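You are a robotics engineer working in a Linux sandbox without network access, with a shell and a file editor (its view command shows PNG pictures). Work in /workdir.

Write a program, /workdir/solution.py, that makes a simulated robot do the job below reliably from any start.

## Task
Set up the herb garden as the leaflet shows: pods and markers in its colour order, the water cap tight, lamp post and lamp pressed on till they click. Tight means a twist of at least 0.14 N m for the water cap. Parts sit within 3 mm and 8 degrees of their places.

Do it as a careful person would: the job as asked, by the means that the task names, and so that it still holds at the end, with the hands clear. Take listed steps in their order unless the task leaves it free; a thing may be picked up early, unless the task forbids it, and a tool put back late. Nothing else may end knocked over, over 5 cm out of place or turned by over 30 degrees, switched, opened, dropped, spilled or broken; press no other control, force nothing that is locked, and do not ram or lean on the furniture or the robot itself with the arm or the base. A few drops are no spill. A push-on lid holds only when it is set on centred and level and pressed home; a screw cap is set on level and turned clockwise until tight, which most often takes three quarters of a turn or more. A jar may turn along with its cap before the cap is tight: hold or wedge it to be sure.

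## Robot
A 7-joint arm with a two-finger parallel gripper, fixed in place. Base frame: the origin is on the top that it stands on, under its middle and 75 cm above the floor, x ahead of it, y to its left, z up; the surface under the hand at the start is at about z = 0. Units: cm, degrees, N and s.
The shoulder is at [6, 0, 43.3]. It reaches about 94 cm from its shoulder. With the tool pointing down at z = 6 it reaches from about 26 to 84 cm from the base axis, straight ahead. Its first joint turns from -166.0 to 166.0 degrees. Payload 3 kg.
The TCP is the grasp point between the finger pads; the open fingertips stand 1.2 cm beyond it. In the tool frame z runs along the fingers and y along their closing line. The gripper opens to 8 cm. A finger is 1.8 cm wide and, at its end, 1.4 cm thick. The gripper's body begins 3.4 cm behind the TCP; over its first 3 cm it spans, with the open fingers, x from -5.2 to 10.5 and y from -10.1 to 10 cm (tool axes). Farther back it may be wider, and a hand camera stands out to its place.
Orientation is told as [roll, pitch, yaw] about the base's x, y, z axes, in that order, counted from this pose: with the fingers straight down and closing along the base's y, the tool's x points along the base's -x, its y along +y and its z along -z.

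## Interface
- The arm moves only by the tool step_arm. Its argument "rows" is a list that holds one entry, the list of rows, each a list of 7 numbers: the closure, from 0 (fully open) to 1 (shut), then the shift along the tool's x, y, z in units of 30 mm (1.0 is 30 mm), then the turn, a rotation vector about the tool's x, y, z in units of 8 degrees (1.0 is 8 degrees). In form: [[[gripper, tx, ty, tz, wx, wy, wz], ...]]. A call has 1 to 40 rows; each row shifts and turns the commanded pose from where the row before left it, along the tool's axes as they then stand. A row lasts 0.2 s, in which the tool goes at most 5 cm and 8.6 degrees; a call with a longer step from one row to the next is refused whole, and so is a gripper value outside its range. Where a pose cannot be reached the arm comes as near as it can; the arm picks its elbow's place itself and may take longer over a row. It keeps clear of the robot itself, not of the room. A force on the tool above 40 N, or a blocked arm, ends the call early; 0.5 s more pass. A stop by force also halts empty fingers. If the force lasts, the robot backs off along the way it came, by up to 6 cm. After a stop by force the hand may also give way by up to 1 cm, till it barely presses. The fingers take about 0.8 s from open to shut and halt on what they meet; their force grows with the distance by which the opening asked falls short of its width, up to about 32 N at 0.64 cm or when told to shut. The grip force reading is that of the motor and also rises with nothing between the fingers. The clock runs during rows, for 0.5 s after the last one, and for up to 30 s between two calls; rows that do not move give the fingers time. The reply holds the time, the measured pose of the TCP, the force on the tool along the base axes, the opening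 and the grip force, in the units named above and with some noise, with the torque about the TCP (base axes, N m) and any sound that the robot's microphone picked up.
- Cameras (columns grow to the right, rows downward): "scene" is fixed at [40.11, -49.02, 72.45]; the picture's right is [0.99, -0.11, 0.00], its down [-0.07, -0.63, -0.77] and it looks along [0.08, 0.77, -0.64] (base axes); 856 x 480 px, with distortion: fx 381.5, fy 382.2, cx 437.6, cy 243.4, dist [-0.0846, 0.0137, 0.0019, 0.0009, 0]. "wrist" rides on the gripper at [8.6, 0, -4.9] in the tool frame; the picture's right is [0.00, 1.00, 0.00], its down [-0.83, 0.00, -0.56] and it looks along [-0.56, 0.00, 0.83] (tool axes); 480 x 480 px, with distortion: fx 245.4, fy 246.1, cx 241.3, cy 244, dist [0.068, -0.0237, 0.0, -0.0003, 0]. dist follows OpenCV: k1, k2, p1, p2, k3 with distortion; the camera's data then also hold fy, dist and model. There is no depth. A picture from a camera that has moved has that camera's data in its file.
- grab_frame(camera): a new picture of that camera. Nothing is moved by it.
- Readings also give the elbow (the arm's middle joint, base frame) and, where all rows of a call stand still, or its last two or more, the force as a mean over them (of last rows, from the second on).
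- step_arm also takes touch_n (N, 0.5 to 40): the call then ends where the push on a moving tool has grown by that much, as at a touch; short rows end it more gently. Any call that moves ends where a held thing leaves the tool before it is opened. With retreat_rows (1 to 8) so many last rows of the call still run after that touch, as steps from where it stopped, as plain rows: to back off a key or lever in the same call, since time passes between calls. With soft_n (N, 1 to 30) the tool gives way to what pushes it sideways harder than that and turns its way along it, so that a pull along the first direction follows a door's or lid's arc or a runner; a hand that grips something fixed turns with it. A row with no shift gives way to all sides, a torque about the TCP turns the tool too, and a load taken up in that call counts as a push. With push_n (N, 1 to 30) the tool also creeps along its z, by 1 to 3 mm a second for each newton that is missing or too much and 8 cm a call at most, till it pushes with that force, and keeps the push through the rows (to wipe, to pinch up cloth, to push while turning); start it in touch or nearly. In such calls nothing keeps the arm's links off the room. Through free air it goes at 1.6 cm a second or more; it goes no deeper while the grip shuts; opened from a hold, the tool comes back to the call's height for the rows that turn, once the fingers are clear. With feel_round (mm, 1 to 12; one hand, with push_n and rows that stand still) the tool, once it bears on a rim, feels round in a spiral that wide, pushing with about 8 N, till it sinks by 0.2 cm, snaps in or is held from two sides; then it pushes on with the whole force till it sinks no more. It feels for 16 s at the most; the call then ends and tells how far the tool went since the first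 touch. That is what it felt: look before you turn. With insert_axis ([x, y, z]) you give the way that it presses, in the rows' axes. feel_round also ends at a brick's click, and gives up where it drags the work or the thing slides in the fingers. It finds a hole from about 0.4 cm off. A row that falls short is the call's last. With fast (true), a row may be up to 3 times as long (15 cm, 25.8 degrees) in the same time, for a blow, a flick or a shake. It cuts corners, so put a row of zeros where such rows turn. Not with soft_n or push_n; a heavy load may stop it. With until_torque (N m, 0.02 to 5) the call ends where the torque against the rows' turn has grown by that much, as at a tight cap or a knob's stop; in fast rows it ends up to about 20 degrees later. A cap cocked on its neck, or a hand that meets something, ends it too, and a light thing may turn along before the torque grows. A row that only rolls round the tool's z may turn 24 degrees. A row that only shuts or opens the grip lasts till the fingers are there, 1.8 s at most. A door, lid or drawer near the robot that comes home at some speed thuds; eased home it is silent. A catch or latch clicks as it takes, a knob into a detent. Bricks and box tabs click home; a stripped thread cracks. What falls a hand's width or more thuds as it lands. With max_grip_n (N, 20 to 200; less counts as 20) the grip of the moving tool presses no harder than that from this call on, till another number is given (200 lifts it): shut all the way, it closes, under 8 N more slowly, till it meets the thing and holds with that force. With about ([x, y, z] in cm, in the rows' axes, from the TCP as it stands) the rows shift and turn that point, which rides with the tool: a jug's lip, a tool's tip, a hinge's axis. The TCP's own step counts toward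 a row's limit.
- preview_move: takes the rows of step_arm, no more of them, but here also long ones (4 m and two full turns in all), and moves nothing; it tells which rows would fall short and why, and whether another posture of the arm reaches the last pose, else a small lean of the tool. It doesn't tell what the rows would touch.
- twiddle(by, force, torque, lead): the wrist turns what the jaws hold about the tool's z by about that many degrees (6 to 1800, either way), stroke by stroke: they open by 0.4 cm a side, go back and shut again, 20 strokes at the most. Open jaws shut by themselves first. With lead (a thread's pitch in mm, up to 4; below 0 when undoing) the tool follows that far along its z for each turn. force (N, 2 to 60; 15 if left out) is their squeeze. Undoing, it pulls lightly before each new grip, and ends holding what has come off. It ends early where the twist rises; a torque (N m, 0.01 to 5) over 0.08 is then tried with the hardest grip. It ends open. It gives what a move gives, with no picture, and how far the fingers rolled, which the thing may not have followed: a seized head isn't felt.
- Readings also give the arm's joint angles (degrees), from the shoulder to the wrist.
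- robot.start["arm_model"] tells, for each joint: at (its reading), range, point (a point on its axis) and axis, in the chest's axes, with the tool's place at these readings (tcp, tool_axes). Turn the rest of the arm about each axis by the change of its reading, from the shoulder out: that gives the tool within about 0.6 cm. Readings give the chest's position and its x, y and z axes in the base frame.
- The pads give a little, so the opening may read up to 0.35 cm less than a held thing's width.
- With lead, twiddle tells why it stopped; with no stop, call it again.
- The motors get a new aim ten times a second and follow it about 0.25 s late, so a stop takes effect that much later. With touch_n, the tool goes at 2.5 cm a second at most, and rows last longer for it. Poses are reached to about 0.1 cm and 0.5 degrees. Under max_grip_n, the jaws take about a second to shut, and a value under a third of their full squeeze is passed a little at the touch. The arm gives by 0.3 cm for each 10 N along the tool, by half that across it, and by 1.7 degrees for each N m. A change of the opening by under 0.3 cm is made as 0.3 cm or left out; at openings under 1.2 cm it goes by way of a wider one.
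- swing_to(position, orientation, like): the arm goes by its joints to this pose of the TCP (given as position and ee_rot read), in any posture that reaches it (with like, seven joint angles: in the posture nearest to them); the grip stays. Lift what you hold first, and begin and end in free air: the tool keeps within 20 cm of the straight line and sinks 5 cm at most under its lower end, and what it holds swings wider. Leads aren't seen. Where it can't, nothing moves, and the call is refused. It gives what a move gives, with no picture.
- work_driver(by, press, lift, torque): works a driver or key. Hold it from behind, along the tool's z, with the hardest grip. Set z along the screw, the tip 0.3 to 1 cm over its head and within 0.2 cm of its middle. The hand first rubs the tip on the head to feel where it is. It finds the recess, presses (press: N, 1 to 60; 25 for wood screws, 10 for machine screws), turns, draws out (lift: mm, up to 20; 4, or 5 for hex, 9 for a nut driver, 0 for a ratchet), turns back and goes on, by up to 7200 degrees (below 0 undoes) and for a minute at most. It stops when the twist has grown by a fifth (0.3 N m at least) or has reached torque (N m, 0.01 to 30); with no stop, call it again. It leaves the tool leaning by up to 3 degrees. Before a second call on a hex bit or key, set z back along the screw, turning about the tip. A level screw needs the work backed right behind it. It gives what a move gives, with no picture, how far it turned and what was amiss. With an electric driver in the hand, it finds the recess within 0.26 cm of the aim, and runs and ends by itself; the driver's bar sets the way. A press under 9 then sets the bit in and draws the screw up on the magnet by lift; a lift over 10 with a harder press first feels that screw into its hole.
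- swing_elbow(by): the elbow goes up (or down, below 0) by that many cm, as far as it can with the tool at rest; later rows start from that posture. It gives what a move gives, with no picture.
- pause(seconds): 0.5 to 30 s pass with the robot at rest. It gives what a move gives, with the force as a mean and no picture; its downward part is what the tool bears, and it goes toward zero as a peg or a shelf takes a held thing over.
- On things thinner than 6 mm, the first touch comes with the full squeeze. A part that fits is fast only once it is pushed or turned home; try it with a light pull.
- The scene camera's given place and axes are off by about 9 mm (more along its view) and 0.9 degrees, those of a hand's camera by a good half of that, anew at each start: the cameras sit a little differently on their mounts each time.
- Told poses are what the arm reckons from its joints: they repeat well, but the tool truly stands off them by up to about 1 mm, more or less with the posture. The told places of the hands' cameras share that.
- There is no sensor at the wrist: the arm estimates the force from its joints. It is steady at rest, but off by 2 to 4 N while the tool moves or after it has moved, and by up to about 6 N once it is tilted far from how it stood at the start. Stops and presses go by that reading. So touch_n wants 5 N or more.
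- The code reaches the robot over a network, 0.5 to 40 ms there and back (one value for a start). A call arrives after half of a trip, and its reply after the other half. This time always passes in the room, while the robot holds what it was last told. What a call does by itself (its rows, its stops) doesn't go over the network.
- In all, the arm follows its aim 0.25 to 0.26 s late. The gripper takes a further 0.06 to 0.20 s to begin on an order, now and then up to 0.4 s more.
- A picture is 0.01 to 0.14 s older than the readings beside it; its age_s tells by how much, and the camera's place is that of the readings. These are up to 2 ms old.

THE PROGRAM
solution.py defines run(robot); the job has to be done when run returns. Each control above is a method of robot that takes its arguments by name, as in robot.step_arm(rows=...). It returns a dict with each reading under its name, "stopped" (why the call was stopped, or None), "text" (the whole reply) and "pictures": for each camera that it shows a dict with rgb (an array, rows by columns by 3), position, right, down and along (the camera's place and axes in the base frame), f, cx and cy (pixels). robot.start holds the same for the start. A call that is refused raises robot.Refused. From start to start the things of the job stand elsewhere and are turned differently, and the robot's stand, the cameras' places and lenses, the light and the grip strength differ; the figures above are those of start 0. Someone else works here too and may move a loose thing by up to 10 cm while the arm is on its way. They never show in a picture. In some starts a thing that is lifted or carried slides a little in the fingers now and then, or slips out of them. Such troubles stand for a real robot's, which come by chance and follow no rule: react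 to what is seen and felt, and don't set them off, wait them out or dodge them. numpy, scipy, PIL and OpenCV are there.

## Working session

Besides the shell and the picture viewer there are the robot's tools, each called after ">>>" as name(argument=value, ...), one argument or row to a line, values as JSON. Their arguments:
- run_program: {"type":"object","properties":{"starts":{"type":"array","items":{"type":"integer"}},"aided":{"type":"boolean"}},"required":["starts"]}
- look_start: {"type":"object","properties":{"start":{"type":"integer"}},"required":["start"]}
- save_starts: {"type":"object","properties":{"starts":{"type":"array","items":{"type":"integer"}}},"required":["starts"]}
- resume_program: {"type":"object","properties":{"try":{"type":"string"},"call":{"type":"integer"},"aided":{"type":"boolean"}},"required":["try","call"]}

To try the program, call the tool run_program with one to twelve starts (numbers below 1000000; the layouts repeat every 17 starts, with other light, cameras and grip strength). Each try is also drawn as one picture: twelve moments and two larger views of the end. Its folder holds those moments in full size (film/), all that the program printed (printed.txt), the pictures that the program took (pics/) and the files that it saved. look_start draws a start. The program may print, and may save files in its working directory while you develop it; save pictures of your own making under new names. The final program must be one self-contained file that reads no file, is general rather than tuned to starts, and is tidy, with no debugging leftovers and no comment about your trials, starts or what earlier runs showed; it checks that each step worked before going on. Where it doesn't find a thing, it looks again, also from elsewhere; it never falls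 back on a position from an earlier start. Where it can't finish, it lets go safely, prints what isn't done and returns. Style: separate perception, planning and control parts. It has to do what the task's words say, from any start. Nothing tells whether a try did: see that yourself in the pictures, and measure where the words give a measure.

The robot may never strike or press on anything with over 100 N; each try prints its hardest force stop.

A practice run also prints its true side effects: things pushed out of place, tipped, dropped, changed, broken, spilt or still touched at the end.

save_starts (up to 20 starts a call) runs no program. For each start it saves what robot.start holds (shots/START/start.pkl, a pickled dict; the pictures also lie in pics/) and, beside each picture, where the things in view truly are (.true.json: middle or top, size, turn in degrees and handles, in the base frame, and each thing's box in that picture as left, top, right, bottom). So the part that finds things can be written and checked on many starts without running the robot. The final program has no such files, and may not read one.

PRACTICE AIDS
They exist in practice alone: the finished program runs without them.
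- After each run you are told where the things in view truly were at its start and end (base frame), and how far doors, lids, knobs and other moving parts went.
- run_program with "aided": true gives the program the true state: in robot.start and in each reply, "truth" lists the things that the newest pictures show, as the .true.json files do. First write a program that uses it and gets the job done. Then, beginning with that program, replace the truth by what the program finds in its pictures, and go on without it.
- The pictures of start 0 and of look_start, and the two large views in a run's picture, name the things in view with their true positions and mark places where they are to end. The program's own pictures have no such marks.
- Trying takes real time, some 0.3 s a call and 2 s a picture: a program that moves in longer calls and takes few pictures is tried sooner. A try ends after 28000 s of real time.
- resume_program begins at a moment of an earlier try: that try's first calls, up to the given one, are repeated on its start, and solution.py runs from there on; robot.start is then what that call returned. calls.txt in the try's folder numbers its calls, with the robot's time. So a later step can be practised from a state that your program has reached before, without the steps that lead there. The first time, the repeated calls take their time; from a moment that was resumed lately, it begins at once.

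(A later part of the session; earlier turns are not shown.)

```bash
cd /workdir && wc -l src/* && cat build.sh && cat ed.py && cat src/00_head.py src/10_geometry.py src/20_robot_model.py
```

```text
    15 src/00_head.py
   213 src/10_geometry.py
   138 src/20_robot_model.py
   263 src/30_kit.py
   541 src/40_perception.py
   645 src/50_planning.py
   356 src/60_control.py
   477 src/70_job.py
  2648 total
#!/bin/bash
# build.sh [dev script]: solution.py from src (plus the development helpers)
cd /workdir
if [ -z "$1" ]; then cat src/[0-9]*.py | grep -v '#dev$' > solution.py; else cat src/[0-9]*.py dev_world.py dev_run.py "$@" > solution.py; fi
python3 -m py_compile solution.py && wc -l solution.py
def edit(f,*pairs):
    f='/workdir/'+f; s=open(f).read()
    for a,b in pairs:
        assert s.count(a)==1,(f,a,s.count(a))
        s=s.replace(a,b)
    open(f,'w').write(s)
def between(f,a,b,new):
    f='/workdir/'+f; s=open(f).read(); assert s.count(a)==1,(a,s.count(a)); i=s.index(a); j=s.index(b,i) if b else len(s)
    open(f,'w').write(s[:i]+new+s[j:])
"""Sets up the herb garden: net pots, pods, domes, markers, float gauge, water cap, lamp post, lamp.

Parts of this file: geometry, the robot's model, the kit's model, perception, planning, control, the job.
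Lengths are in cm and angles in degrees; poses are in the robot's base frame unless said otherwise.
"""
import collections
import functools
import itertools
import warnings
from dataclasses import dataclass, field, replace

import cv2
import numpy as np
from scipy.spatial.transform import Rotation


# ======================================================================================
# Geometry
# ======================================================================================

X, Y, Z = np.eye(3)


def unit(v):
    v = np.asarray(v, float)
    return v / np.maximum(np.linalg.norm(v, axis=-1, keepdims=True), 1e-12)


def about(axis, degrees):
    """Rotation matrices about the coordinate axis 0, 1 or 2."""
    a = np.radians(np.asarray(degrees, float))
    i, j = (axis + 1) % 3, (axis + 2) % 3
    R = np.zeros(a.shape + (3, 3))
    R[..., axis, axis] = 1
    R[..., i, i] = R[..., j, j] = np.cos(a)
    R[..., j, i] = np.sin(a)
    R[..., i, j] = -np.sin(a)
    return R


def turn(vector):
    """Rotation matrix of a rotation vector in degrees."""
    return Rotation.from_rotvec(np.radians(vector)).as_matrix()


def turn_of(R):
    return np.degrees(Rotation.from_matrix(R).as_rotvec())


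def angle_between(a, b):
    return np.degrees(np.arccos(np.clip(np.dot(unit(a), unit(b)), -1, 1)))


def turn_onto(a, b):
    """The shortest rotation that takes the direction a to the direction b."""
    axis = np.cross(a, b)
    if np.linalg.norm(axis) < 1e-9:
        axis = np.cross(a, X if abs(unit(a)[0]) < 0.9 else Y)
    return turn(unit(axis) * angle_between(a, b))


class Pose:
    def __init__(self, p=(0, 0, 0), R=None):
        self.p = np.array(p, float)
        self.R = np.eye(3) if R is None else np.array(R, float)

    def __mul__(self, other):
        return Pose(self.p + self.R @ other.p, self.R @ other.R)

    def __call__(self, points):
        return np.asarray(points, float) @ self.R.T + self.p

    def inv(self):
        return Pose(-self.R.T @ self.p, self.R.T)

    def moved(self, shift):
        return Pose(self.p + shift, self.R)

    def turned(self, R, centre=None):
        centre = self.p if centre is None else centre
        return Pose(centre + R @ (self.p - centre), R @ self.R)

    def toward(self, other, share):
        return Pose(self.p + share * (other.p - self.p), turn(share * turn_of(other.R @ self.R.T)) @ self.R)

    def gap_to(self, other):
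        return np.linalg.norm(other.p - self.p), np.linalg.norm(turn_of(self.R.T @ other.R))


@dataclass
class Solid:
    """A box, or a cylinder round its z, with half sizes and rounded edges."""
    pose: Pose
    half: np.ndarray
    round: bool = False
    fillet: float = 0.0

    def placed(self, pose):
        return Solid(pose * self.pose, self.half, self.round, self.fillet)

    def skin(self, step):
        hx, hy, hz = self.half
        if self.round:
            return self.pose(lathe_skin([(0, -hz), (hx, -hz), (hx, hz), (0, hz)], step))
        return self.pose(loft_skin([(-hx, hx, -hy, hy, -hz), (-hx, hx, -hy, hy, hz)], step))


def box(x0, x1, y0, y1, z0, z1, fillet=0.0):
    low, high = np.array([x0, y0, z0], float), np.array([x1, y1, z1], float)
    return Solid(Pose((low + high) / 2), (high - low) / 2, False, fillet)


def cylinder(radius, z0, z1, x=0.0, y=0.0):
    return Solid(Pose((x, y, (z0 + z1) / 2)), np.array([radius, radius, (z1 - z0) / 2]), True)


def spaced(a, b, step):
    a, b = np.asarray(a, float), np.asarray(b, float)
    return np.linspace(a, b, int(np.ceil(np.max(np.abs(b - a)) / step - 1e-9)) + 1)


def loft_skin(sections, step):
    """Surface points of a body given by rectangles (x0, x1, y0, y1, z)."""
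    layers = np.vstack([spaced(a, b, step) for a, b in zip(sections, sections[1:])])
    points = []
    for k, (x0, x1, y0, y1, z) in enumerate(layers):
        grid = np.stack(np.meshgrid(spaced(x0, x1, step), spaced(y0, y1, step), [z]), -1)[:, :, 0]
        if 0 < k < len(layers) - 1:
            grid = np.vstack([grid[0], grid[-1], grid[1:-1, 0], grid[1:-1, -1]])
        points.append(grid.reshape(-1, 3))
    return np.vstack(points)


def ring(radius, z, count):
    a = np.arange(count) * 2 * np.pi / count
    return np.c_[radius * np.cos(a), radius * np.sin(a), np.full(count, float(z))]


def lathe_skin(profile, step):
    """Surface points of a body turned from a profile of (radius, z)."""
    line = np.vstack([spaced(a, b, step) for a, b in zip(profile, profile[1:])])
    return np.vstack([ring(r, z, int(np.ceil(2 * np.pi * r / step)) + 1) for r, z in line])


class Cloud:
    """Surface points in a tree of balls, so that far bunches can be skipped. Each ball's centre is one of the points."""
    FAN = 8

    def __init__(self, points):
        self.points = points
        depth = max(int(np.ceil(np.log(len(points) / 12) / np.log(self.FAN))), 1)
        size = int(np.ceil(len(points) / self.FAN ** depth))
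        bunches = np.resize(points, (1, size * self.FAN ** depth, 3))
        while bunches.shape[1] > size:
            longest = np.ptp(bunches, axis=1).argmax(1)
            order = np.take_along_axis(bunches, longest[:, None, None], 2).argsort(1)
            bunches = np.take_along_axis(bunches, order, 1).reshape(2 * len(bunches), -1, 3)
        self.levels = []
        for count in [self.FAN ** k for k in range(depth + 1)] + [size * self.FAN ** depth]:
            bunches = bunches.reshape(count, -1, 3)
            off_middle = np.linalg.norm(bunches - (bunches.min(1) + bunches.max(1))[:, None] / 2, axis=2)
            centres = bunches[np.arange(count), off_middle.argmin(1)]
            balls = np.c_[centres, np.linalg.norm(bunches - centres[:, None], axis=2).max(1)]
            parents = len(self.levels[-1]) * self.levels[-1].shape[2] if self.levels else 1
            self.levels.append(np.ascontiguousarray(balls.reshape(parents, -1, 4).transpose(0, 2, 1), np.float32))


class Obstacles:
    """Signed distances to a set of solids."""

    def __init__(self, solids):
        self.p = np.array([s.pose.p for s in solids]).reshape(-1, 3)
        self.R = np.array([s.pose.R for s in solids]).reshape(-1, 3, 3)
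        self.fillet = np.array([s.fillet for s in solids], np.float32)
        self.half = np.array([s.half for s in solids], np.float32).reshape(-1, 3) - self.fillet[:, None]
        self.round = np.array([s.round for s in solids], bool)

    def distance_to(self, index, local):
        """Distances of the points local[i, :, j], given in the frame of the solid index[i], from that solid."""
        x, y, z = np.abs(local).transpose(1, 0, 2)
        rounds, half = self.round[index, None], self.half[index].T[:, :, None]
        x, y, z = np.sqrt(x * x + rounds * y * y) - half[0], ~rounds * y - half[1], z - half[2]
        outside = np.sqrt(np.maximum(x, 0) ** 2 + np.maximum(y, 0) ** 2 + np.maximum(z, 0) ** 2)
        return outside + np.minimum(np.maximum(np.maximum(x, y), z), 0) - self.fillet[index, None]

    def distances(self, points):
        """Distances (solids by points)."""
        local = self.R.transpose(0, 2, 1) @ (np.reshape(points, (-1, 3)).T - self.p[:, :, None])
        return self.distance_to(np.arange(len(self.p)), local.astype(np.float32))

    def distance(self, points):
        points = np.asarray(points, float)
        return self.distances(points).min(0, initial=99.0).reshape(points.shape[:-1])

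    def entry(self, eye, points, grow=0.0):
        """Where the rays from the eye through the points enter each solid (1 is at the point); infinite if they miss."""
        start, step = (eye - self.p)[:, None] @ self.R, (points - eye) @ self.R + 1e-9
        half = (self.half + self.fillet[:, None] + grow)[:, None]
        ends = (-half - start) / step, (half - start) / step
        near, far = np.minimum(*ends), np.maximum(*ends)
        o, d, radius = start[self.round, :, :2], step[self.round, :, :2], half[self.round, :, 0]
        a, b = (d * d).sum(2), (o * d).sum(2)
        root = np.sqrt(np.maximum(b * b - a * ((o * o).sum(2) - radius ** 2), 0))
        near[self.round, :, 0], far[self.round, :, 0] = (-b - root) / a, (-b + root) / a
        near = np.maximum(np.maximum(near[..., 0], near[..., 1]), np.maximum(near[..., 2], 0))
        return np.where(near < np.minimum(np.minimum(far[..., 0], far[..., 1]), far[..., 2]), near, np.inf)

    def clearance(self, cloud, p, R, cap, floor=-0.5):
        """The least distance of a cloud at each of the poses (p, R); at most cap, and exact only above the floor."""
        least = np.full(len(p), cap, np.float32)
        root = cloud.levels[0].ravel()
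        solid, pose = np.nonzero(self.distances(p + R @ root[:3]) < root[3] + cap)
        back = self.R[solid].transpose(0, 2, 1)
        axes, origins = (back @ R[pose]).astype(np.float32), (back @ (p[pose] - self.p[solid])[:, :, None]).astype(np.float32)
        pair, parent = np.arange(len(solid)), np.zeros(len(solid), int)
        for level in cloud.levels[1:]:
            balls = level[parent]
            distance = self.distance_to(solid[pair], axes[pair] @ balls[:, :3] + origins[pair])
            np.minimum.at(least, pose[pair], distance.min(1))
            bound = least[pose[pair], None]
            near, child = np.nonzero((distance - balls[:, 3] < bound - 0.02) & (bound > floor))
            pair, parent = pair[near], parent[near] * level.shape[2] + child
        return least


def stacked(poses):
    return np.array([t.p for t in poses]).reshape(-1, 3), np.array([t.R for t in poses]).reshape(-1, 3, 3)


# ======================================================================================
# The robot's model: kinematics and shape
# ======================================================================================

DOWN = np.diag([-1.0, 1.0, -1.0])           # the tool's axes at orientation [0, 0, 0]
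SHOULDER = np.array([6.0, 0.0, 43.3])
UPPER_ARM = np.array([8.25, 0.0, 31.6])
FOREARM = np.array([-8.25, 0.0, 38.4])
WRIST = np.array([-8.8, 0.0, 20.7])
JOINT_RANGE = np.array([[-164, 164], [-99, 99], [-164, 164], [6, 174], [-164, 164], [-33, 179], [-209, 119.0]])
CAMERA = Pose((8.6, 0, -4.9), np.array([[0, 1, 0], [-0.826, 0, -0.5636], [-0.5636, 0, 0.826]]).T)
PAD_MIDDLE, PAD_HALF, TIP = 0.4, 0.8, 1.2   # along the tool's z
FULL_OPENING = 8.0
STAND = [box(-22, 14.7, -13.1, 21.8, 6.6, 10.3), cylinder(10, 0, 7, 4, 0), box(-10, 7, -10, 10, 10, 14),
         cylinder(7.1, 10, 50, 6, 0), cylinder(3.6, 10, 120, -18.5, 14.5)]

FOREARM_BALLS = np.array([[0, 0, -33, 7], [0, 0, -26, 6.5], [0, 0, -20, 6.3], [0, 4, -16, 5.5],
                          [0, 8, -11, 4.5], [0, 8, -5, 4.7], [0, 7, 0, 5.5]])
WRIST_BALLS = np.array([[0, -1, 0, 5.8], [-4.4, 0, 0, 5.5], [-8.8, 0, -3.5, 5.3]])
# Points of the hand (tool frame), and how far the arm's own control keeps them from its first axis.
KEPT_OFF = np.array([[8.7, 0, -5.9, 11.9], [-4.1, 0, -6.2, 11.15], [0, 7.5, -6.5, 11.5], [0, -7.5, -6.5, 11.5],
                     [0, 0, -6.5, 11.5], [0, 0, -13, 12.5], [0, -6, -12.5, 11.5]])


def link_frames(q):
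    """The links' axes, the elbow, the wrist and the TCP at the joint angles q (rows of seven)."""
    q = np.asarray(q, float)
    R = [about(2, q[..., 0])]
    for k in range(1, 7):
        R.append(R[-1] @ about(1 if k % 2 else 2, q[..., k]))
    elbow = SHOULDER + R[2] @ UPPER_ARM
    wrist = elbow + R[3] @ FOREARM
    return R, elbow, wrist, wrist + R[5] @ WRIST


def tool_at(q):
    R, _, _, tcp = link_frames(q)
    return Pose(tcp, R[6])


def tool_pose(p, yaw, pitch):
    """The tool with its camera on the side opposite to the yaw, and raised by the pitch."""
    return Pose(p, about(2, yaw) @ about(1, pitch) @ DOWN)


def solve_postures(p, R, step):
    """The joint angles that reach the poses (p, R), sampled along the last joint; and the pose of each."""
    samples = np.arange(JOINT_RANGE[6, 0] + 1, JOINT_RANGE[6, 1], step)
    index, q7 = np.repeat(np.arange(len(p)), len(samples)), np.tile(samples, len(p))
    R6 = R[index] @ about(2, -q7)
    reach = p[index] - R6 @ WRIST - SHOULDER
    a, b = np.linalg.norm(UPPER_ARM), np.linalg.norm(FOREARM)
    bend = ((reach ** 2).sum(1) - a * a - b * b) / (2 * a * b)
    q4 = np.degrees(np.arccos(np.clip(bend, -1, 1)) + np.arctan2(UPPER_ARM[0], UPPER_ARM[2])
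                    - np.arctan2(FOREARM[0], FOREARM[2]))
    in4 = UPPER_ARM @ about(1, q4) + FOREARM
    in6 = np.einsum('nij,ni->nj', R6, reach)
    slant = in4[:, 2] / np.hypot(in6[:, 0], in6[:, 2])
    solvable = (abs(bend) < 1) & (abs(slant) < 1)
    index, q4, q7, R6, reach, in4, in6, slant = (v[solvable] for v in (index, q4, q7, R6, reach, in4, in6, slant))
    found = []
    for flip in (1, -1):
        q6 = np.degrees(flip * np.arccos(slant) - np.arctan2(in6[:, 0], in6[:, 2]))
        q6 = (q6 + 107) % 360 - 107
        R5 = R6 @ about(1, -q6)
        in5 = np.einsum('nij,ni->nj', R5, reach) * np.sign(in4[:, :1])
        q5 = np.degrees(np.arctan2(-in5[:, 1], in5[:, 0]))
        R3 = R5 @ about(2, -q5) @ about(1, -q4)
        for lean in (1, -1):
            q1 = np.degrees(np.arctan2(lean * R3[:, 1, 2], lean * R3[:, 0, 2]))
            q2 = lean * np.degrees(np.arccos(np.clip(R3[:, 2, 2], -1, 1)))
            q3 = np.degrees(np.arctan2(lean * R3[:, 2, 1], -lean * R3[:, 2, 0]))
            found.append(np.c_[q1, q2, q3, q4, q5, q6, q7])
    found = np.vstack(found)
    inside = joint_room(found) > 0
    return found[inside], np.tile(index, 4)[inside]


def postures(tool, step=4.0):
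    return solve_postures(tool.p[None], tool.R[None], step)[0]


def family_of(q):
    """0 for the usual wrist, 1 or 2 for one that is turned over either way, -1 for one near the singularity between."""
    roll, bend = q[..., 4], q[..., 5]
    usual = abs(roll) < 62 + 1.3 * np.clip(bend, 0, 45)
    return np.where(usual, 0, np.where(roll > 122, 1, np.where(roll < -122, 2, -1)))


def joint_room(q):
    return np.minimum(q - JOINT_RANGE[:, 0], JOINT_RANGE[:, 1] - q).min(-1)


def arm_balls(q):
    """Centres (postures by balls) and radii of balls that enclose the forearm and the wrist."""
    R, _, wrist, _ = link_frames(q)
    centres = [balls[:, :3] @ R[k].transpose(0, 2, 1) + wrist[:, None]
               for k, balls in ((4, FOREARM_BALLS), (5, WRIST_BALLS))]
    return np.concatenate(centres, 1), np.r_[FOREARM_BALLS[:, 3], WRIST_BALLS[:, 3]]


def off_axis(points):
    return np.hypot(points[..., 0] - SHOULDER[0], points[..., 1] - SHOULDER[1])


def body_room(p, R):
    """How much nearer to the robot's body the hand may come at the poses (p, R)."""
    return (off_axis(KEPT_OFF[:, :3] @ R.transpose(0, 2, 1) + p[:, None]) - KEPT_OFF[:, 3]).min(1)


def hand_skin(step):
    camera = Solid(Pose((8.65, 0, -5.95), CAMERA.R), np.array([1.35, 1.35, 1.35]))
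    stalk = Solid(Pose((4.9, 0, -7.7), about(1, -22)), np.array([2.7, 0.6, 0.6]))
    return np.vstack([
        loft_skin([(-1.9, 1.9, -9.5, 9.5, -3.4), (-2.15, 2.15, -10.1, 10.1, -5), (-2.8, 2.8, -10.3, 10.1, -10.3)], step),
        box(-5.2, -2.5, -1.5, 1.5, -8.0, -4.5).skin(step), camera.skin(step), stalk.skin(step),
        lathe_skin([(3.2, -9), (3.2, -10), (4.4, -11.2), (4.4, -15.5)], step),
        lathe_skin([(4.8, -16), (5.0, -22)], 2 * step),
        box(-3.2, 3.2, -9.3, -3, -15, -10.5).skin(1.5 * step), box(-1, 1, 4, 10, -11.8, -10).skin(step)])


def finger_skin(opening, step=0.3):
    y = opening / 2
    finger = loft_skin([(-0.9, 0.9, y, y + 1.4, TIP), (-0.9, 0.9, y, y + 1.4, -0.5),
                        (-1.05, 1.05, y + 0.7, y + 2.5, -2.2), (-1.2, 1.2, y + 1.0, y + 2.5, -3.4)], step)
    return np.vstack([finger, finger * [1, -1, 1]])


def hand_solids(opening):
    """What of the hand stands in the camera's way."""
    y = opening / 2
    finger = [(-0.9, 0.9, y, y + 1.4, -0.9, TIP), (-1.05, 1.05, y + 0.3, y + 2.0, -1.9, -0.5), (-1.2, 1.2, y + 0.7, y + 2.5, -3.4, -1.6)]
    return [box(x0, x1, *sorted((side * y0, side * y1)), z0, z1) for x0, x1, y0, y1, z0, z1 in finger
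            for side in (1, -1)] + [box(-2.1, 2.1, -10, 10, -10, -3.3)]


HAND = Cloud(hand_skin(0.55))
```

```bash
cd /workdir && cat src/50_planning.py | head -420
```

```text
# ======================================================================================
# Planning
# ======================================================================================

HAND_MARGIN, FINGER_MARGIN, ARM_MARGIN, SWING_MARGIN = 0.3, 0.15, 1.0, 1.3
SWAY = 1.2          # how far from the planned posture the arm may put its wrist
WEDGE = 10.0        # how far the hand rolls to get a finger in between two markers
JOINT_WEIGHT = np.array([1.0, 1.0, 1.0, 1.0, 0.7, 0.7, 0.4])


@dataclass
class Grasp:
    pose: Pose                  # the tool in the part's frame
    width: float
    opening: float
    merit: float = 0.0
    rough: bool = False         # whether the part may turn as the fingers shut


@dataclass
class Access:
    """A way of the tool from free air down to a pose, and the postures in which the arm can go it."""
    way: list                   # in free air, just clear of the part, at the part
    postures: np.ndarray
    goal: Pose                  # the part's pose when the tool is at the way's end
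    tight: np.ndarray = None    # the side of the part, if any, at which a finger has to wedge itself in


@dataclass
class Transfer:
    grasp: Grasp
    pick: Access
    place: Access
    score: float


@functools.lru_cache(None)
def fingers(opening):
    return Cloud(finger_skin(opening))


def contact_points(solid, heading):
    """Where the two pads meet a solid when they close along its y turned by heading; and the width."""
    across, along, _ = abs(about(2, heading).T @ solid.half) if not solid.round else (0, solid.half[0], 0)
    side = np.array([(x, along, z) for x in spaced(-across, across, 0.15) for z in spaced(-solid.half[2], solid.half[2], 0.1)])
    side = side @ about(2, heading).T
    return solid.pose(side), solid.pose(side * [-1, -1, 1]), 2 * along


def contact_patch(side, p, R):
    """The extent and the area of the contact that lies well inside the pad, for each TCP place p."""
    local = (side - p[:, None]) @ R
    x, z = local[..., 0], local[..., 2]
    on_pad = (abs(x) < 0.78) & (abs(z - PAD_MIDDLE) < PAD_HALF - 0.08)
    extent = [np.where(on_pad, v, -9).max(1) - np.where(on_pad, v, 9).min(1) for v in (x, z)]
    return np.where(on_pad.any(1), np.hypot(*extent), 0), 0.015 * on_pad.sum(1)


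def tip_depth(pitch):
    """How far the fingertips reach below the TCP."""
    return abs(about(1, pitch)[2]) @ [0.9, 0, TIP]


@functools.lru_cache(None)
def grasps_of(kind):
    """The ways to hold a kind of part. Round parts may be held from any side; one side is listed."""
    body = Obstacles(kind.solids)
    found = []
    for heading, solid in itertools.product([0] if kind.round else range(0, 360, 90), [kind.solids[k] for k in kind.holds]):
        left, right, width = contact_points(solid, heading)
        top = solid.pose.p[2] + solid.half[2]
        half = solid.half[0 if heading % 180 == 0 else 1]
        reach = max(half + 0.6, 1.04)
        step = 0.21 if reach < 1.1 else 0.3
        sideways = [-0.4, 0, 0.4] if kind.round else list(spaced(-reach, reach, step))
        heights = top + np.r_[np.arange(0.8, -0.6, -step), np.arange(-0.8, -min(3.0, 2 * solid.half[2]), -0.6)]
        for pitch in kind.pitches:
            flat = [np.sign(pitch) * (tip_depth(90 - abs(pitch)) - half + room) for room in (0.2, 0.28) if half < 0.7 and abs(pitch) > 40]
            p = np.array([(u, 0, h) for u in sideways + flat for h in heights]) @ about(2, heading).T
            R = about(2, heading) @ about(1, pitch) @ DOWN
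            span, area = np.minimum(contact_patch(left, p, R), contact_patch(right, p, R))
            off_middle = np.hypot(*(p + PAD_MIDDLE * R[:, 2])[:, :2].T)
            merit = np.minimum(span, 1.3) - 4 * np.exp(-span / 0.35) - 0.5 * off_middle - off_middle ** 2 / 4 - abs(pitch) / 50
            merit -= 0 if solid.round else 4 * np.exp(-area / 0.22) + kind.endwise * (heading % 180 == 0)
            usable = np.flatnonzero(span > 0.25)
            axes = np.broadcast_to(R, (len(usable), 3, 3))
            free = body.clearance(HAND, p[usable], axes, 1.0) > 0.6
            free &= body.clearance(fingers(round(width + 0.4, 1)), p[usable], axes, 0.3) > 0.1
            found += [Grasp(Pose(p[k], R), width, round(width + 2 * kind.spare, 1), merit[k]) for k in usable[free]]
    for side, rise in itertools.product((90, -90), (0.0, 0.5)) if kind is POD else ():
        end_to_end = Pose((PAD_MIDDLE + rise, 0, kind.height / 2), about(0, side) @ about(1, 90) @ DOWN)
        found.append(Grasp(end_to_end, kind.height, FULL_OPENING, -2 - rise))
    return found


def pinches_of(part):
    """Rough grasps that take a part from above across its middle, however it lies."""
    skin, frame = part.pose(part.kind.cloud.points), sides_of(part.kind, part.pose)[0]
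    body, middle = Obstacles(part.solids()), skin.mean(0)
    found = []
    for heading, pitch in itertools.product(range(0, 360, 10), range(-45, 46, 15)):
        level = about(2, heading)
        R = level @ about(1, pitch) @ DOWN
        lowest = skin[:, 2].min() + 0.2 + tip_depth(pitch)
        for aside, height in itertools.product((0, 0.7, -0.7, 1.5, -1.5), {max(middle[2] + rise, lowest) for rise in (0, 0.7, 1.4)}):
            p = np.r_[middle[:2], height] + aside * level[:, 0]
            x, y, z = ((skin - p) @ R).T
            on_pad = (abs(x) < 0.85) & (abs(z - PAD_MIDDLE) < PAD_HALF - 0.05)
            on_core = on_pad & (abs(x) < 0.35)
            passed = (abs((skin - p) @ level[:, 0]) < 1.2 + abs(pitch) / 45) & (skin[:, 2] > height - tip_depth(pitch) - 0.3)
            if on_core.sum() < 4:
                continue
            centre, width = (y[on_pad].min() + y[on_pad].max()) / 2, np.ptp(y[on_pad])
            slant = np.ptp(y[(abs(x) < 0.9) & (abs(z) < 1.5)]) - np.ptp(y[on_core])
            opening = np.ceil(4 * abs(y[passed] - centre).max() + 1.6) / 2
            if slant < 0.75 and opening <= FULL_OPENING:
                merit = -abs(aside) - 0.5 * (height - middle[2]) - abs(pitch) / 40 - 4 * slant - 0.2 * opening
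                found.append(Grasp(Pose(p + centre * R[:, 1], R), width, opening, merit, True))
    free = body.clearance(HAND, *stacked([grasp.pose for grasp in found]), 1.0) > 0.6
    return [replace(grasp, pose=frame.inv() * grasp.pose) for grasp in itertools.compress(found, free)]


def ease_of(obstacles, p, R, opening):
    """A score for how freely the hand stands at each pose; minus infinity where it does not fit."""
    ease = np.full(len(p), -np.inf)
    body = body_room(p, R)
    k = np.flatnonzero(body > 0)
    tips = obstacles.clearance(fingers(opening), p[k], R[k], 1.0, FINGER_MARGIN)
    k, tips = k[tips > FINGER_MARGIN], tips[tips > FINGER_MARGIN]
    hand = obstacles.clearance(HAND, p[k], R[k], 2.5, HAND_MARGIN)
    ease[k] = np.where(hand > HAND_MARGIN, -6 * np.exp(-hand / 0.7) - 6 * np.exp(-tips / 0.2)
                       - 2 * np.exp(-body[k] / 0.3), -np.inf)
    return ease


def posture_cost(q):
    """Postures near joint limits, with a lying upper arm or a twisted elbow cost more."""
    return (100 * np.exp(-joint_room(q) / 6) + 0.5 * np.maximum(abs(q[:, 2]) - 45, 0) + 10 * np.maximum(q[:, 3] - 160, 0)
            + 1.5 * np.maximum(-q[:, 1] - 25, 0) + 25 * np.exp(-(q[:, 1] / 4) ** 2))


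def arm_room(obstacles, q):
    """The clearance of the arm's links from the room and from the hand's camera."""
    centres, radii = arm_balls(q)
    R, elbow, _, tcp = link_frames(q)
    camera = tcp + R[6] @ (CAMERA.p - Z)
    own = (np.linalg.norm(centres - camera[:, None], axis=2) - radii - 2.0).min(1)
    return np.minimum.reduce([(obstacles.distance(centres) - radii).min(1) - SWAY, own, obstacles.distance(elbow) - 8])


def bearable(q):
    return (joint_room(q) > 3) & (q[..., 1] > -60) & (abs(q[..., 2]) < 125)


def swingable(q):
    return bearable(q) & (q[..., 3] < 164.5)


def strain_of(p, R):
    """For each pose and each family of postures, the cost of the easiest one; infinite if there is none."""
    q, index = solve_postures(p, R, 6.0)
    keep = bearable(q) & (family_of(q) >= 0)
    q, index = q[keep], index[keep]
    strain = np.full((len(p), 3), np.inf)
    np.minimum.at(strain, (index, family_of(q)), posture_cost(q))
    return strain / 50 + [0, 0.4, 0.4]


def sound_postures(obstacles, tool, step=4.0):
    q = postures(tool, step)
    q = q[swingable(q)]
    return q[arm_room(obstacles, q) > ARM_MARGIN] if len(q) else q


def free_postures(obstacles, tool, most_cost):
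    """The postures in which the open hand can stand at a pose well clear of all things."""
    at = stacked([tool])
    room = min(body_room(*at)[0], *(obstacles.clearance(cloud, *at, 3.0)[0] for cloud in (HAND, fingers(FULL_OPENING))))
    q = sound_postures(obstacles, tool) if room > SWING_MARGIN else np.zeros((0, 7))
    return q[posture_cost(q) < most_cost]


def viewpoints(place, height):
    """For each of several sides, poses from which the hand's camera looks at a place; the better ones first."""
    bearing = np.degrees(np.arctan2(place[1] - SHOULDER[1], place[0] - SHOULDER[0]))
    for side in (0, 80, -80, 150, 40, -40):
        poses = []
        for rise, pitch in itertools.product((0, 5, 11, 18), (5, 25, 42)):
            R = tool_pose(place, bearing + side, pitch).R
            sight = R @ about(1, -24) @ Z
            poses.append(Pose(place + sight * (height + rise) / sight[2] - R @ CAMERA.p, R))
        yield poses


def along(way, step, turn_step):
    """The poses along a way, with no longer steps than given."""
    poses = [way[0]]
    for a, b in zip(way, way[1:]):
        shift, angle = a.gap_to(b)
        count = int(np.ceil(max(shift / step, angle / turn_step, 1e-6)))
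        poses += [a.toward(b, (k + 1) / count) for k in range(count)]
    return poses


def trails(q, way):
    """The postures (poses by starts) in which the arm follows a way by rows, with the least motion of its joints."""
    found = [q]
    for pose in along(way, 2.0, 8.0)[1:]:
        every = postures(pose, 1.0)
        found.append(every[np.linalg.norm(every - found[-1][:, None], axis=2).argmin(1)] if len(every) else 0 * q)
    return np.array(found)


def smooth(trail):
    return (np.linalg.norm(np.diff(trail, axis=0), axis=-1) < 22).all(0) & (joint_room(trail[1:]) > 2.5).all(0)


def followers(obstacles, way):
    """The postures at a way's first pose from which the arm can follow it with little self-motion."""
    trail = trails(sound_postures(obstacles, way[0], 3.0), way)
    trail = trail[:, smooth(trail)]
    room = arm_room(obstacles, trail.reshape(-1, 7)).reshape(trail.shape[:2])
    return trail[0, (room > ARM_MARGIN).all(0)]


def wedge_roll(tight):
    return turn(WEDGE * np.cross(tight, Z))


def with_roll(way, tight):
    """A way down to a part, with the roll of the hand that a tight side calls for."""
    return way if tight is None else way[:-1] + [way[-1].moved(0.5 * Z).turned(wedge_roll(tight)), way[-1]]


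def leading_edge(tool, opening, marker, tight):
    """The lowest point of the pad (tool frame) that goes into the gap beside a marker."""
    y = np.sign(tool.R[:, 1] @ tight) * opening / 2
    pad = np.array([(x, y, z) for x in spaced(-0.9, 0.9, 0.05) for z in spaced(PAD_MIDDLE - PAD_HALF, TIP, 0.05)])
    local = (marker.pose.inv() * tool)(pad)
    return pad[(local[:, 2] + 99 * (abs(local[:, 0]) > MARKER.solids[1].half[0])).argmin()]


def find_access(obstacles, tool, opening, kind, part_pose, depth, family, tight):
    """A way between a pose at a part and free air, for the open hand and for the hand with the part."""
    held = tool.inv() * part_pose
    drawn = tool.moved(max(depth + 0.6, 2.0) * Z)
    itself = Obstacles([s.placed(part_pose) for s in kind.solids])
    outward = unit((tool.p - SHOULDER) * [1, 1, 0])
    at = stacked([tool])
    hand_limit = min(0.8 * obstacles.clearance(HAND, *at, 1.0)[0], 0.7)
    finger_limit = min(0.8 * obstacles.clearance(fingers(opening), *at, 1.0)[0], 0.4)
    rise = max(7.6 - (drawn.p - tool.p)[2], 2.0)
    legs = [Z, unit(Z + 0.5 * outward), unit(Z - tool.R[:, 2]), unit(Z + outward), unit(Z + 0.6 * Y), unit(Z - 0.6 * Y)]
    upright = turn_of(turn_onto(tool.R[:, 2], -Z))
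    rightings = (0, 0.8) if 10 < np.linalg.norm(upright) < 35 else (0,)
    found = []
    for righting, length, leg in itertools.product(rightings, (rise, rise + 4, rise / 2), legs):
        way = [drawn.moved(length * leg).turned(turn(righting * upright)), drawn, tool]
        if not (family_of(sound_postures(obstacles, way[0])) == family).any():
            continue
        poses = along(with_roll(way, tight), 0.5, 3.0)
        p, R = stacked(poses)
        upper = along(way[:2], 0.5, 3.0)
        carried = stacked([t * held for t in upper])
        if min(itself.clearance(cloud, *stacked(upper), 0.5).min() for cloud in (HAND, fingers(opening))) < 0.2:
            continue
        hand, tips = obstacles.clearance(HAND, p, R, 2.0), obstacles.clearance(fingers(opening), p, R, 2.0)
        load = obstacles.clearance(kind.cloud, *carried, 2.0)
        body = body_room(p, R)
        if (body.min() > 0 and hand.min() > hand_limit and tips.min() > finger_limit
                and load.min() > np.clip(load[-1] - 0.05, -0.3, 0.25) and min(hand[0], tips[0], load[0], body[0]) > SWING_MARGIN):
            q = followers(obstacles, with_roll(way, tight))
            q = q[family_of(q) == family]
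            if len(q):
                found.append((posture_cost(q).min() + 3 * len(found), Access(way, q, part_pose, tight)))
                if found[-1][0] < 45 or len(found) > 4:
                    break
    return min(found, key=lambda f: f[0], default=(0, None))[1]


class Site:
    """The poses of the tool at a part, with a score for each grasp, each family of postures and each side."""

    def __init__(self, obstacles, kind, goals, depth, grasps, banned, tight=None, handicaps=0.0):
        self.obstacles, self.kind, self.depth, self.grasps, self.tight = obstacles, kind, depth, grasps, tight
        self.part_poses, self.banned = [side for goal in goals for side in sides_of(kind, goal)], banned
        self.scores = np.zeros((len(grasps), 3, len(self.part_poses)))
        self.handicaps = np.repeat(np.broadcast_to(handicaps, len(goals)), len(self.part_poses) // len(goals))
        self.rated = np.zeros(len(grasps), bool)
        self.accesses = {}

    def best(self):
        return self.scores.max(2)

    def rate(self, indices):
        indices = indices[~self.rated[indices]]
        self.rated[indices] = True
        openings = np.array([self.grasps[k].opening for k in indices])
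        sp, sR = stacked(self.part_poses)
        for opening in set(openings):
            ks = indices[openings == opening]
            gp, gR = stacked([self.grasps[k].pose for k in ks])
            p, R = np.einsum('sij,gj->gsi', sR, gp) + sp, sR[None] @ gR[:, None]
            p, R = p.reshape(-1, 3), R.reshape(-1, 3, 3)
            ease = ease_of(self.obstacles, p, R, opening)
            if self.tight is not None:
                ease = np.minimum(ease, ease_of(self.obstacles, p + 0.5 * Z, wedge_roll(self.tight) @ R, opening))
            scores = np.repeat((ease - awkwardness(p, R, self.banned))[:, None], 3, 1)
            fit = np.isfinite(scores[:, 0])
            scores[fit] -= strain_of(p[fit] + max(self.depth + 2.0, 5.0) * Z, R[fit])
            self.scores[ks] = scores.reshape(len(ks), -1, 3).transpose(0, 2, 1) - self.handicaps

    def access(self, k, family):
        """The access for a grasp from its best side; if there is none, that side and its like are marked down."""
        side = self.scores[k, family].argmax()
        if (k, family, side) not in self.accesses:
            grasp, pose = self.grasps[k], self.part_poses[side]
            self.accesses[k, family, side] = find_access(self.obstacles, pose * grasp.pose, grasp.opening,
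                                                         self.kind, pose, self.depth, family, self.tight)
        if self.accesses[k, family, side] is None:
            alike = [j for j, g in enumerate(self.grasps) if np.array_equal(g.pose.R, self.grasps[k].pose.R)]
            self.scores[alike, family, side] -= 1.0
            self.scores[k, family, side] = -np.inf
        return self.accesses[k, family, side]

    def best_access(self, families):
        """The best access with the first grasp, in one of the families of postures."""
        self.rate(np.array([0]))
        for _ in range(30):
            scores = np.where(np.isin(np.arange(3), families), self.best()[0], -np.inf)
            access = np.isfinite(scores).any() and self.access(0, scores.argmax())
            if access is not None:
                return access or None
        return None


def awkwardness(p, R, banned):
    """The arm is most at ease with the camera toward its base, and away from poses that it has failed at."""
    inward = unit((SHOULDER - p) * [1, 1, 0])
    near = [(np.linalg.norm(p - t.p, axis=1) < 2) & ((R * t.R).sum((1, 2)) > 2.95) for t in banned]
    return 0.3 * (1 - (R[:, :, 0] * inward).sum(1)) + 3 * np.sum(near, axis=0)


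def sides_of(kind, pose):
    if not kind.round:
        return [pose]
    if pose.R[2, 2] > 0.7 or pose.R[2, 2] < -0.7:
        return [pose * Pose(R=about(2, a)) for a in range(0, 360, 10)]
    level = unit(np.cross(Z, pose.R[:, 2]))
    pose = Pose(pose.p, np.c_[np.cross(level, pose.R[:, 2]), level, pose.R[:, 2]])
    return [pose * Pose(R=about(2, a + b)) for a in (0, 180) for b in (0, -10, 10)]


def plan_transfer(scene, move, banned):
    """The best grasp with which a part can be taken and set down at one of the goals.
    A weak grip counts twice if the part is to go into its seat, and a long part is rather not turned."""
    part = move.part
    kind, obstacles = part.kind, scene.obstacles(without=part)
    neighbours = scene.neighbours(part)
    if len(neighbours) > 1:
        return None
    tight = unit(neighbours[0].middle - part.middle) if neighbours else None
    spread = replace(scene, parts=[replace(p, pose=p.pose.moved(0.9 * tight)) if p in neighbours else p for p in scene.parts])
    grasps = pinches_of(part) if move.rough else grasps_of(kind)
    if neighbours:
        grasps = [replace(g, opening=round(g.width + 0.5, 1)) for g in grasps if abs(g.pose.R[1, 1]) > 0.9]
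    merits = np.array([g.merit + min(g.merit, 0) * bool(move.seat) for g in grasps])
    skews = np.array([0, 5, -5] if part.racked else [0])
    poses = [part.pose * Pose(R=about(2, skew)) for skew in skews]
    turns = [part.pose.gap_to(goal)[1] * kind.long * (not move.seat) for goal in move.goals]
    pick = Site(spread.obstacles(without=part), kind, poses, part.depth, grasps, banned, tight, abs(skews) / 10)
    place = Site(obstacles, kind, move.goals, move.lead, grasps, banned, handicaps=np.array(turns) / 40)
    failures = 0
    while grasps and failures < 60:
        by_family = merits[:, None] + pick.best() + place.best()
        totals = by_family.max(1)
        order = np.argsort(-totals)
        k = order[0]
        if totals[k] <= move.worst:
            break
        unrated = next((site for site in (pick, place) if not site.rated[k]), None)
        if unrated:
            hopeful = order[(totals[order] > move.worst) & (pick.rated[order] == (unrated is place)) & ~unrated.rated[order]]
            unrated.rate(hopeful[:max(4, 300 // len(unrated.part_poses))])
            continue
        family = by_family[k].argmax()
        way_in = pick.access(k, family)
        way_out = way_in and place.access(k, family)
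        if way_out:
            return Transfer(grasps[k], way_in, way_out, totals[k])
        failures += 1
    return None


def stations(scene, part, lying):
    """Where a part can be set down, upright or lying, to be taken anew; and how deep it then stands."""
    if lying:
        return free_spots(scene, part, turn(part.kind.tilts[part.kind.holder == 0])), 0.0
    if not part.kind.holder:
        return free_spots(scene, part, np.eye(3)), 0.0
    neck = scene.trough(NECK)
    if part.kind is not MARKER or any(np.linalg.norm(other.middle - neck) < 3 for other in scene.parts if other is not part):
        return [], 0.0
    return [scene.trough * Pose(NECK - 1.65 * Z, about(2, yaw)) for yaw in range(0, 360, 15)], 1.65


def things_round(scene, part):
    """All that rises above the board, but for the part."""
    return Obstacles([s for s in scene.fixed() if s.pose.p[2] + s.half[2] > BOARD_TOP + 0.5]
                     + [s for other in scene.parts if other is not part for s in other.solids()])


def free_spots(scene, part, tilt):
    """Poses of a part with that tilt on the freest spots of the board; for a long one rather on its own side of the trough."""
    kind, others, board = part.kind, things_round(scene, part), scene.trough * BOARD.pose
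    turns = [tilt] if kind.round and abs(tilt[2, 2]) > 0.99 else [about(2, yaw) @ tilt for yaw in range(0, 360, 45)]
    grid = np.meshgrid(*[np.arange(-h, h, 1.5) for h in BOARD.half[:2] - 5], [BOARD.half[2] + 2])
    spots = board(np.stack(grid, -1).reshape(-1, 3))
```

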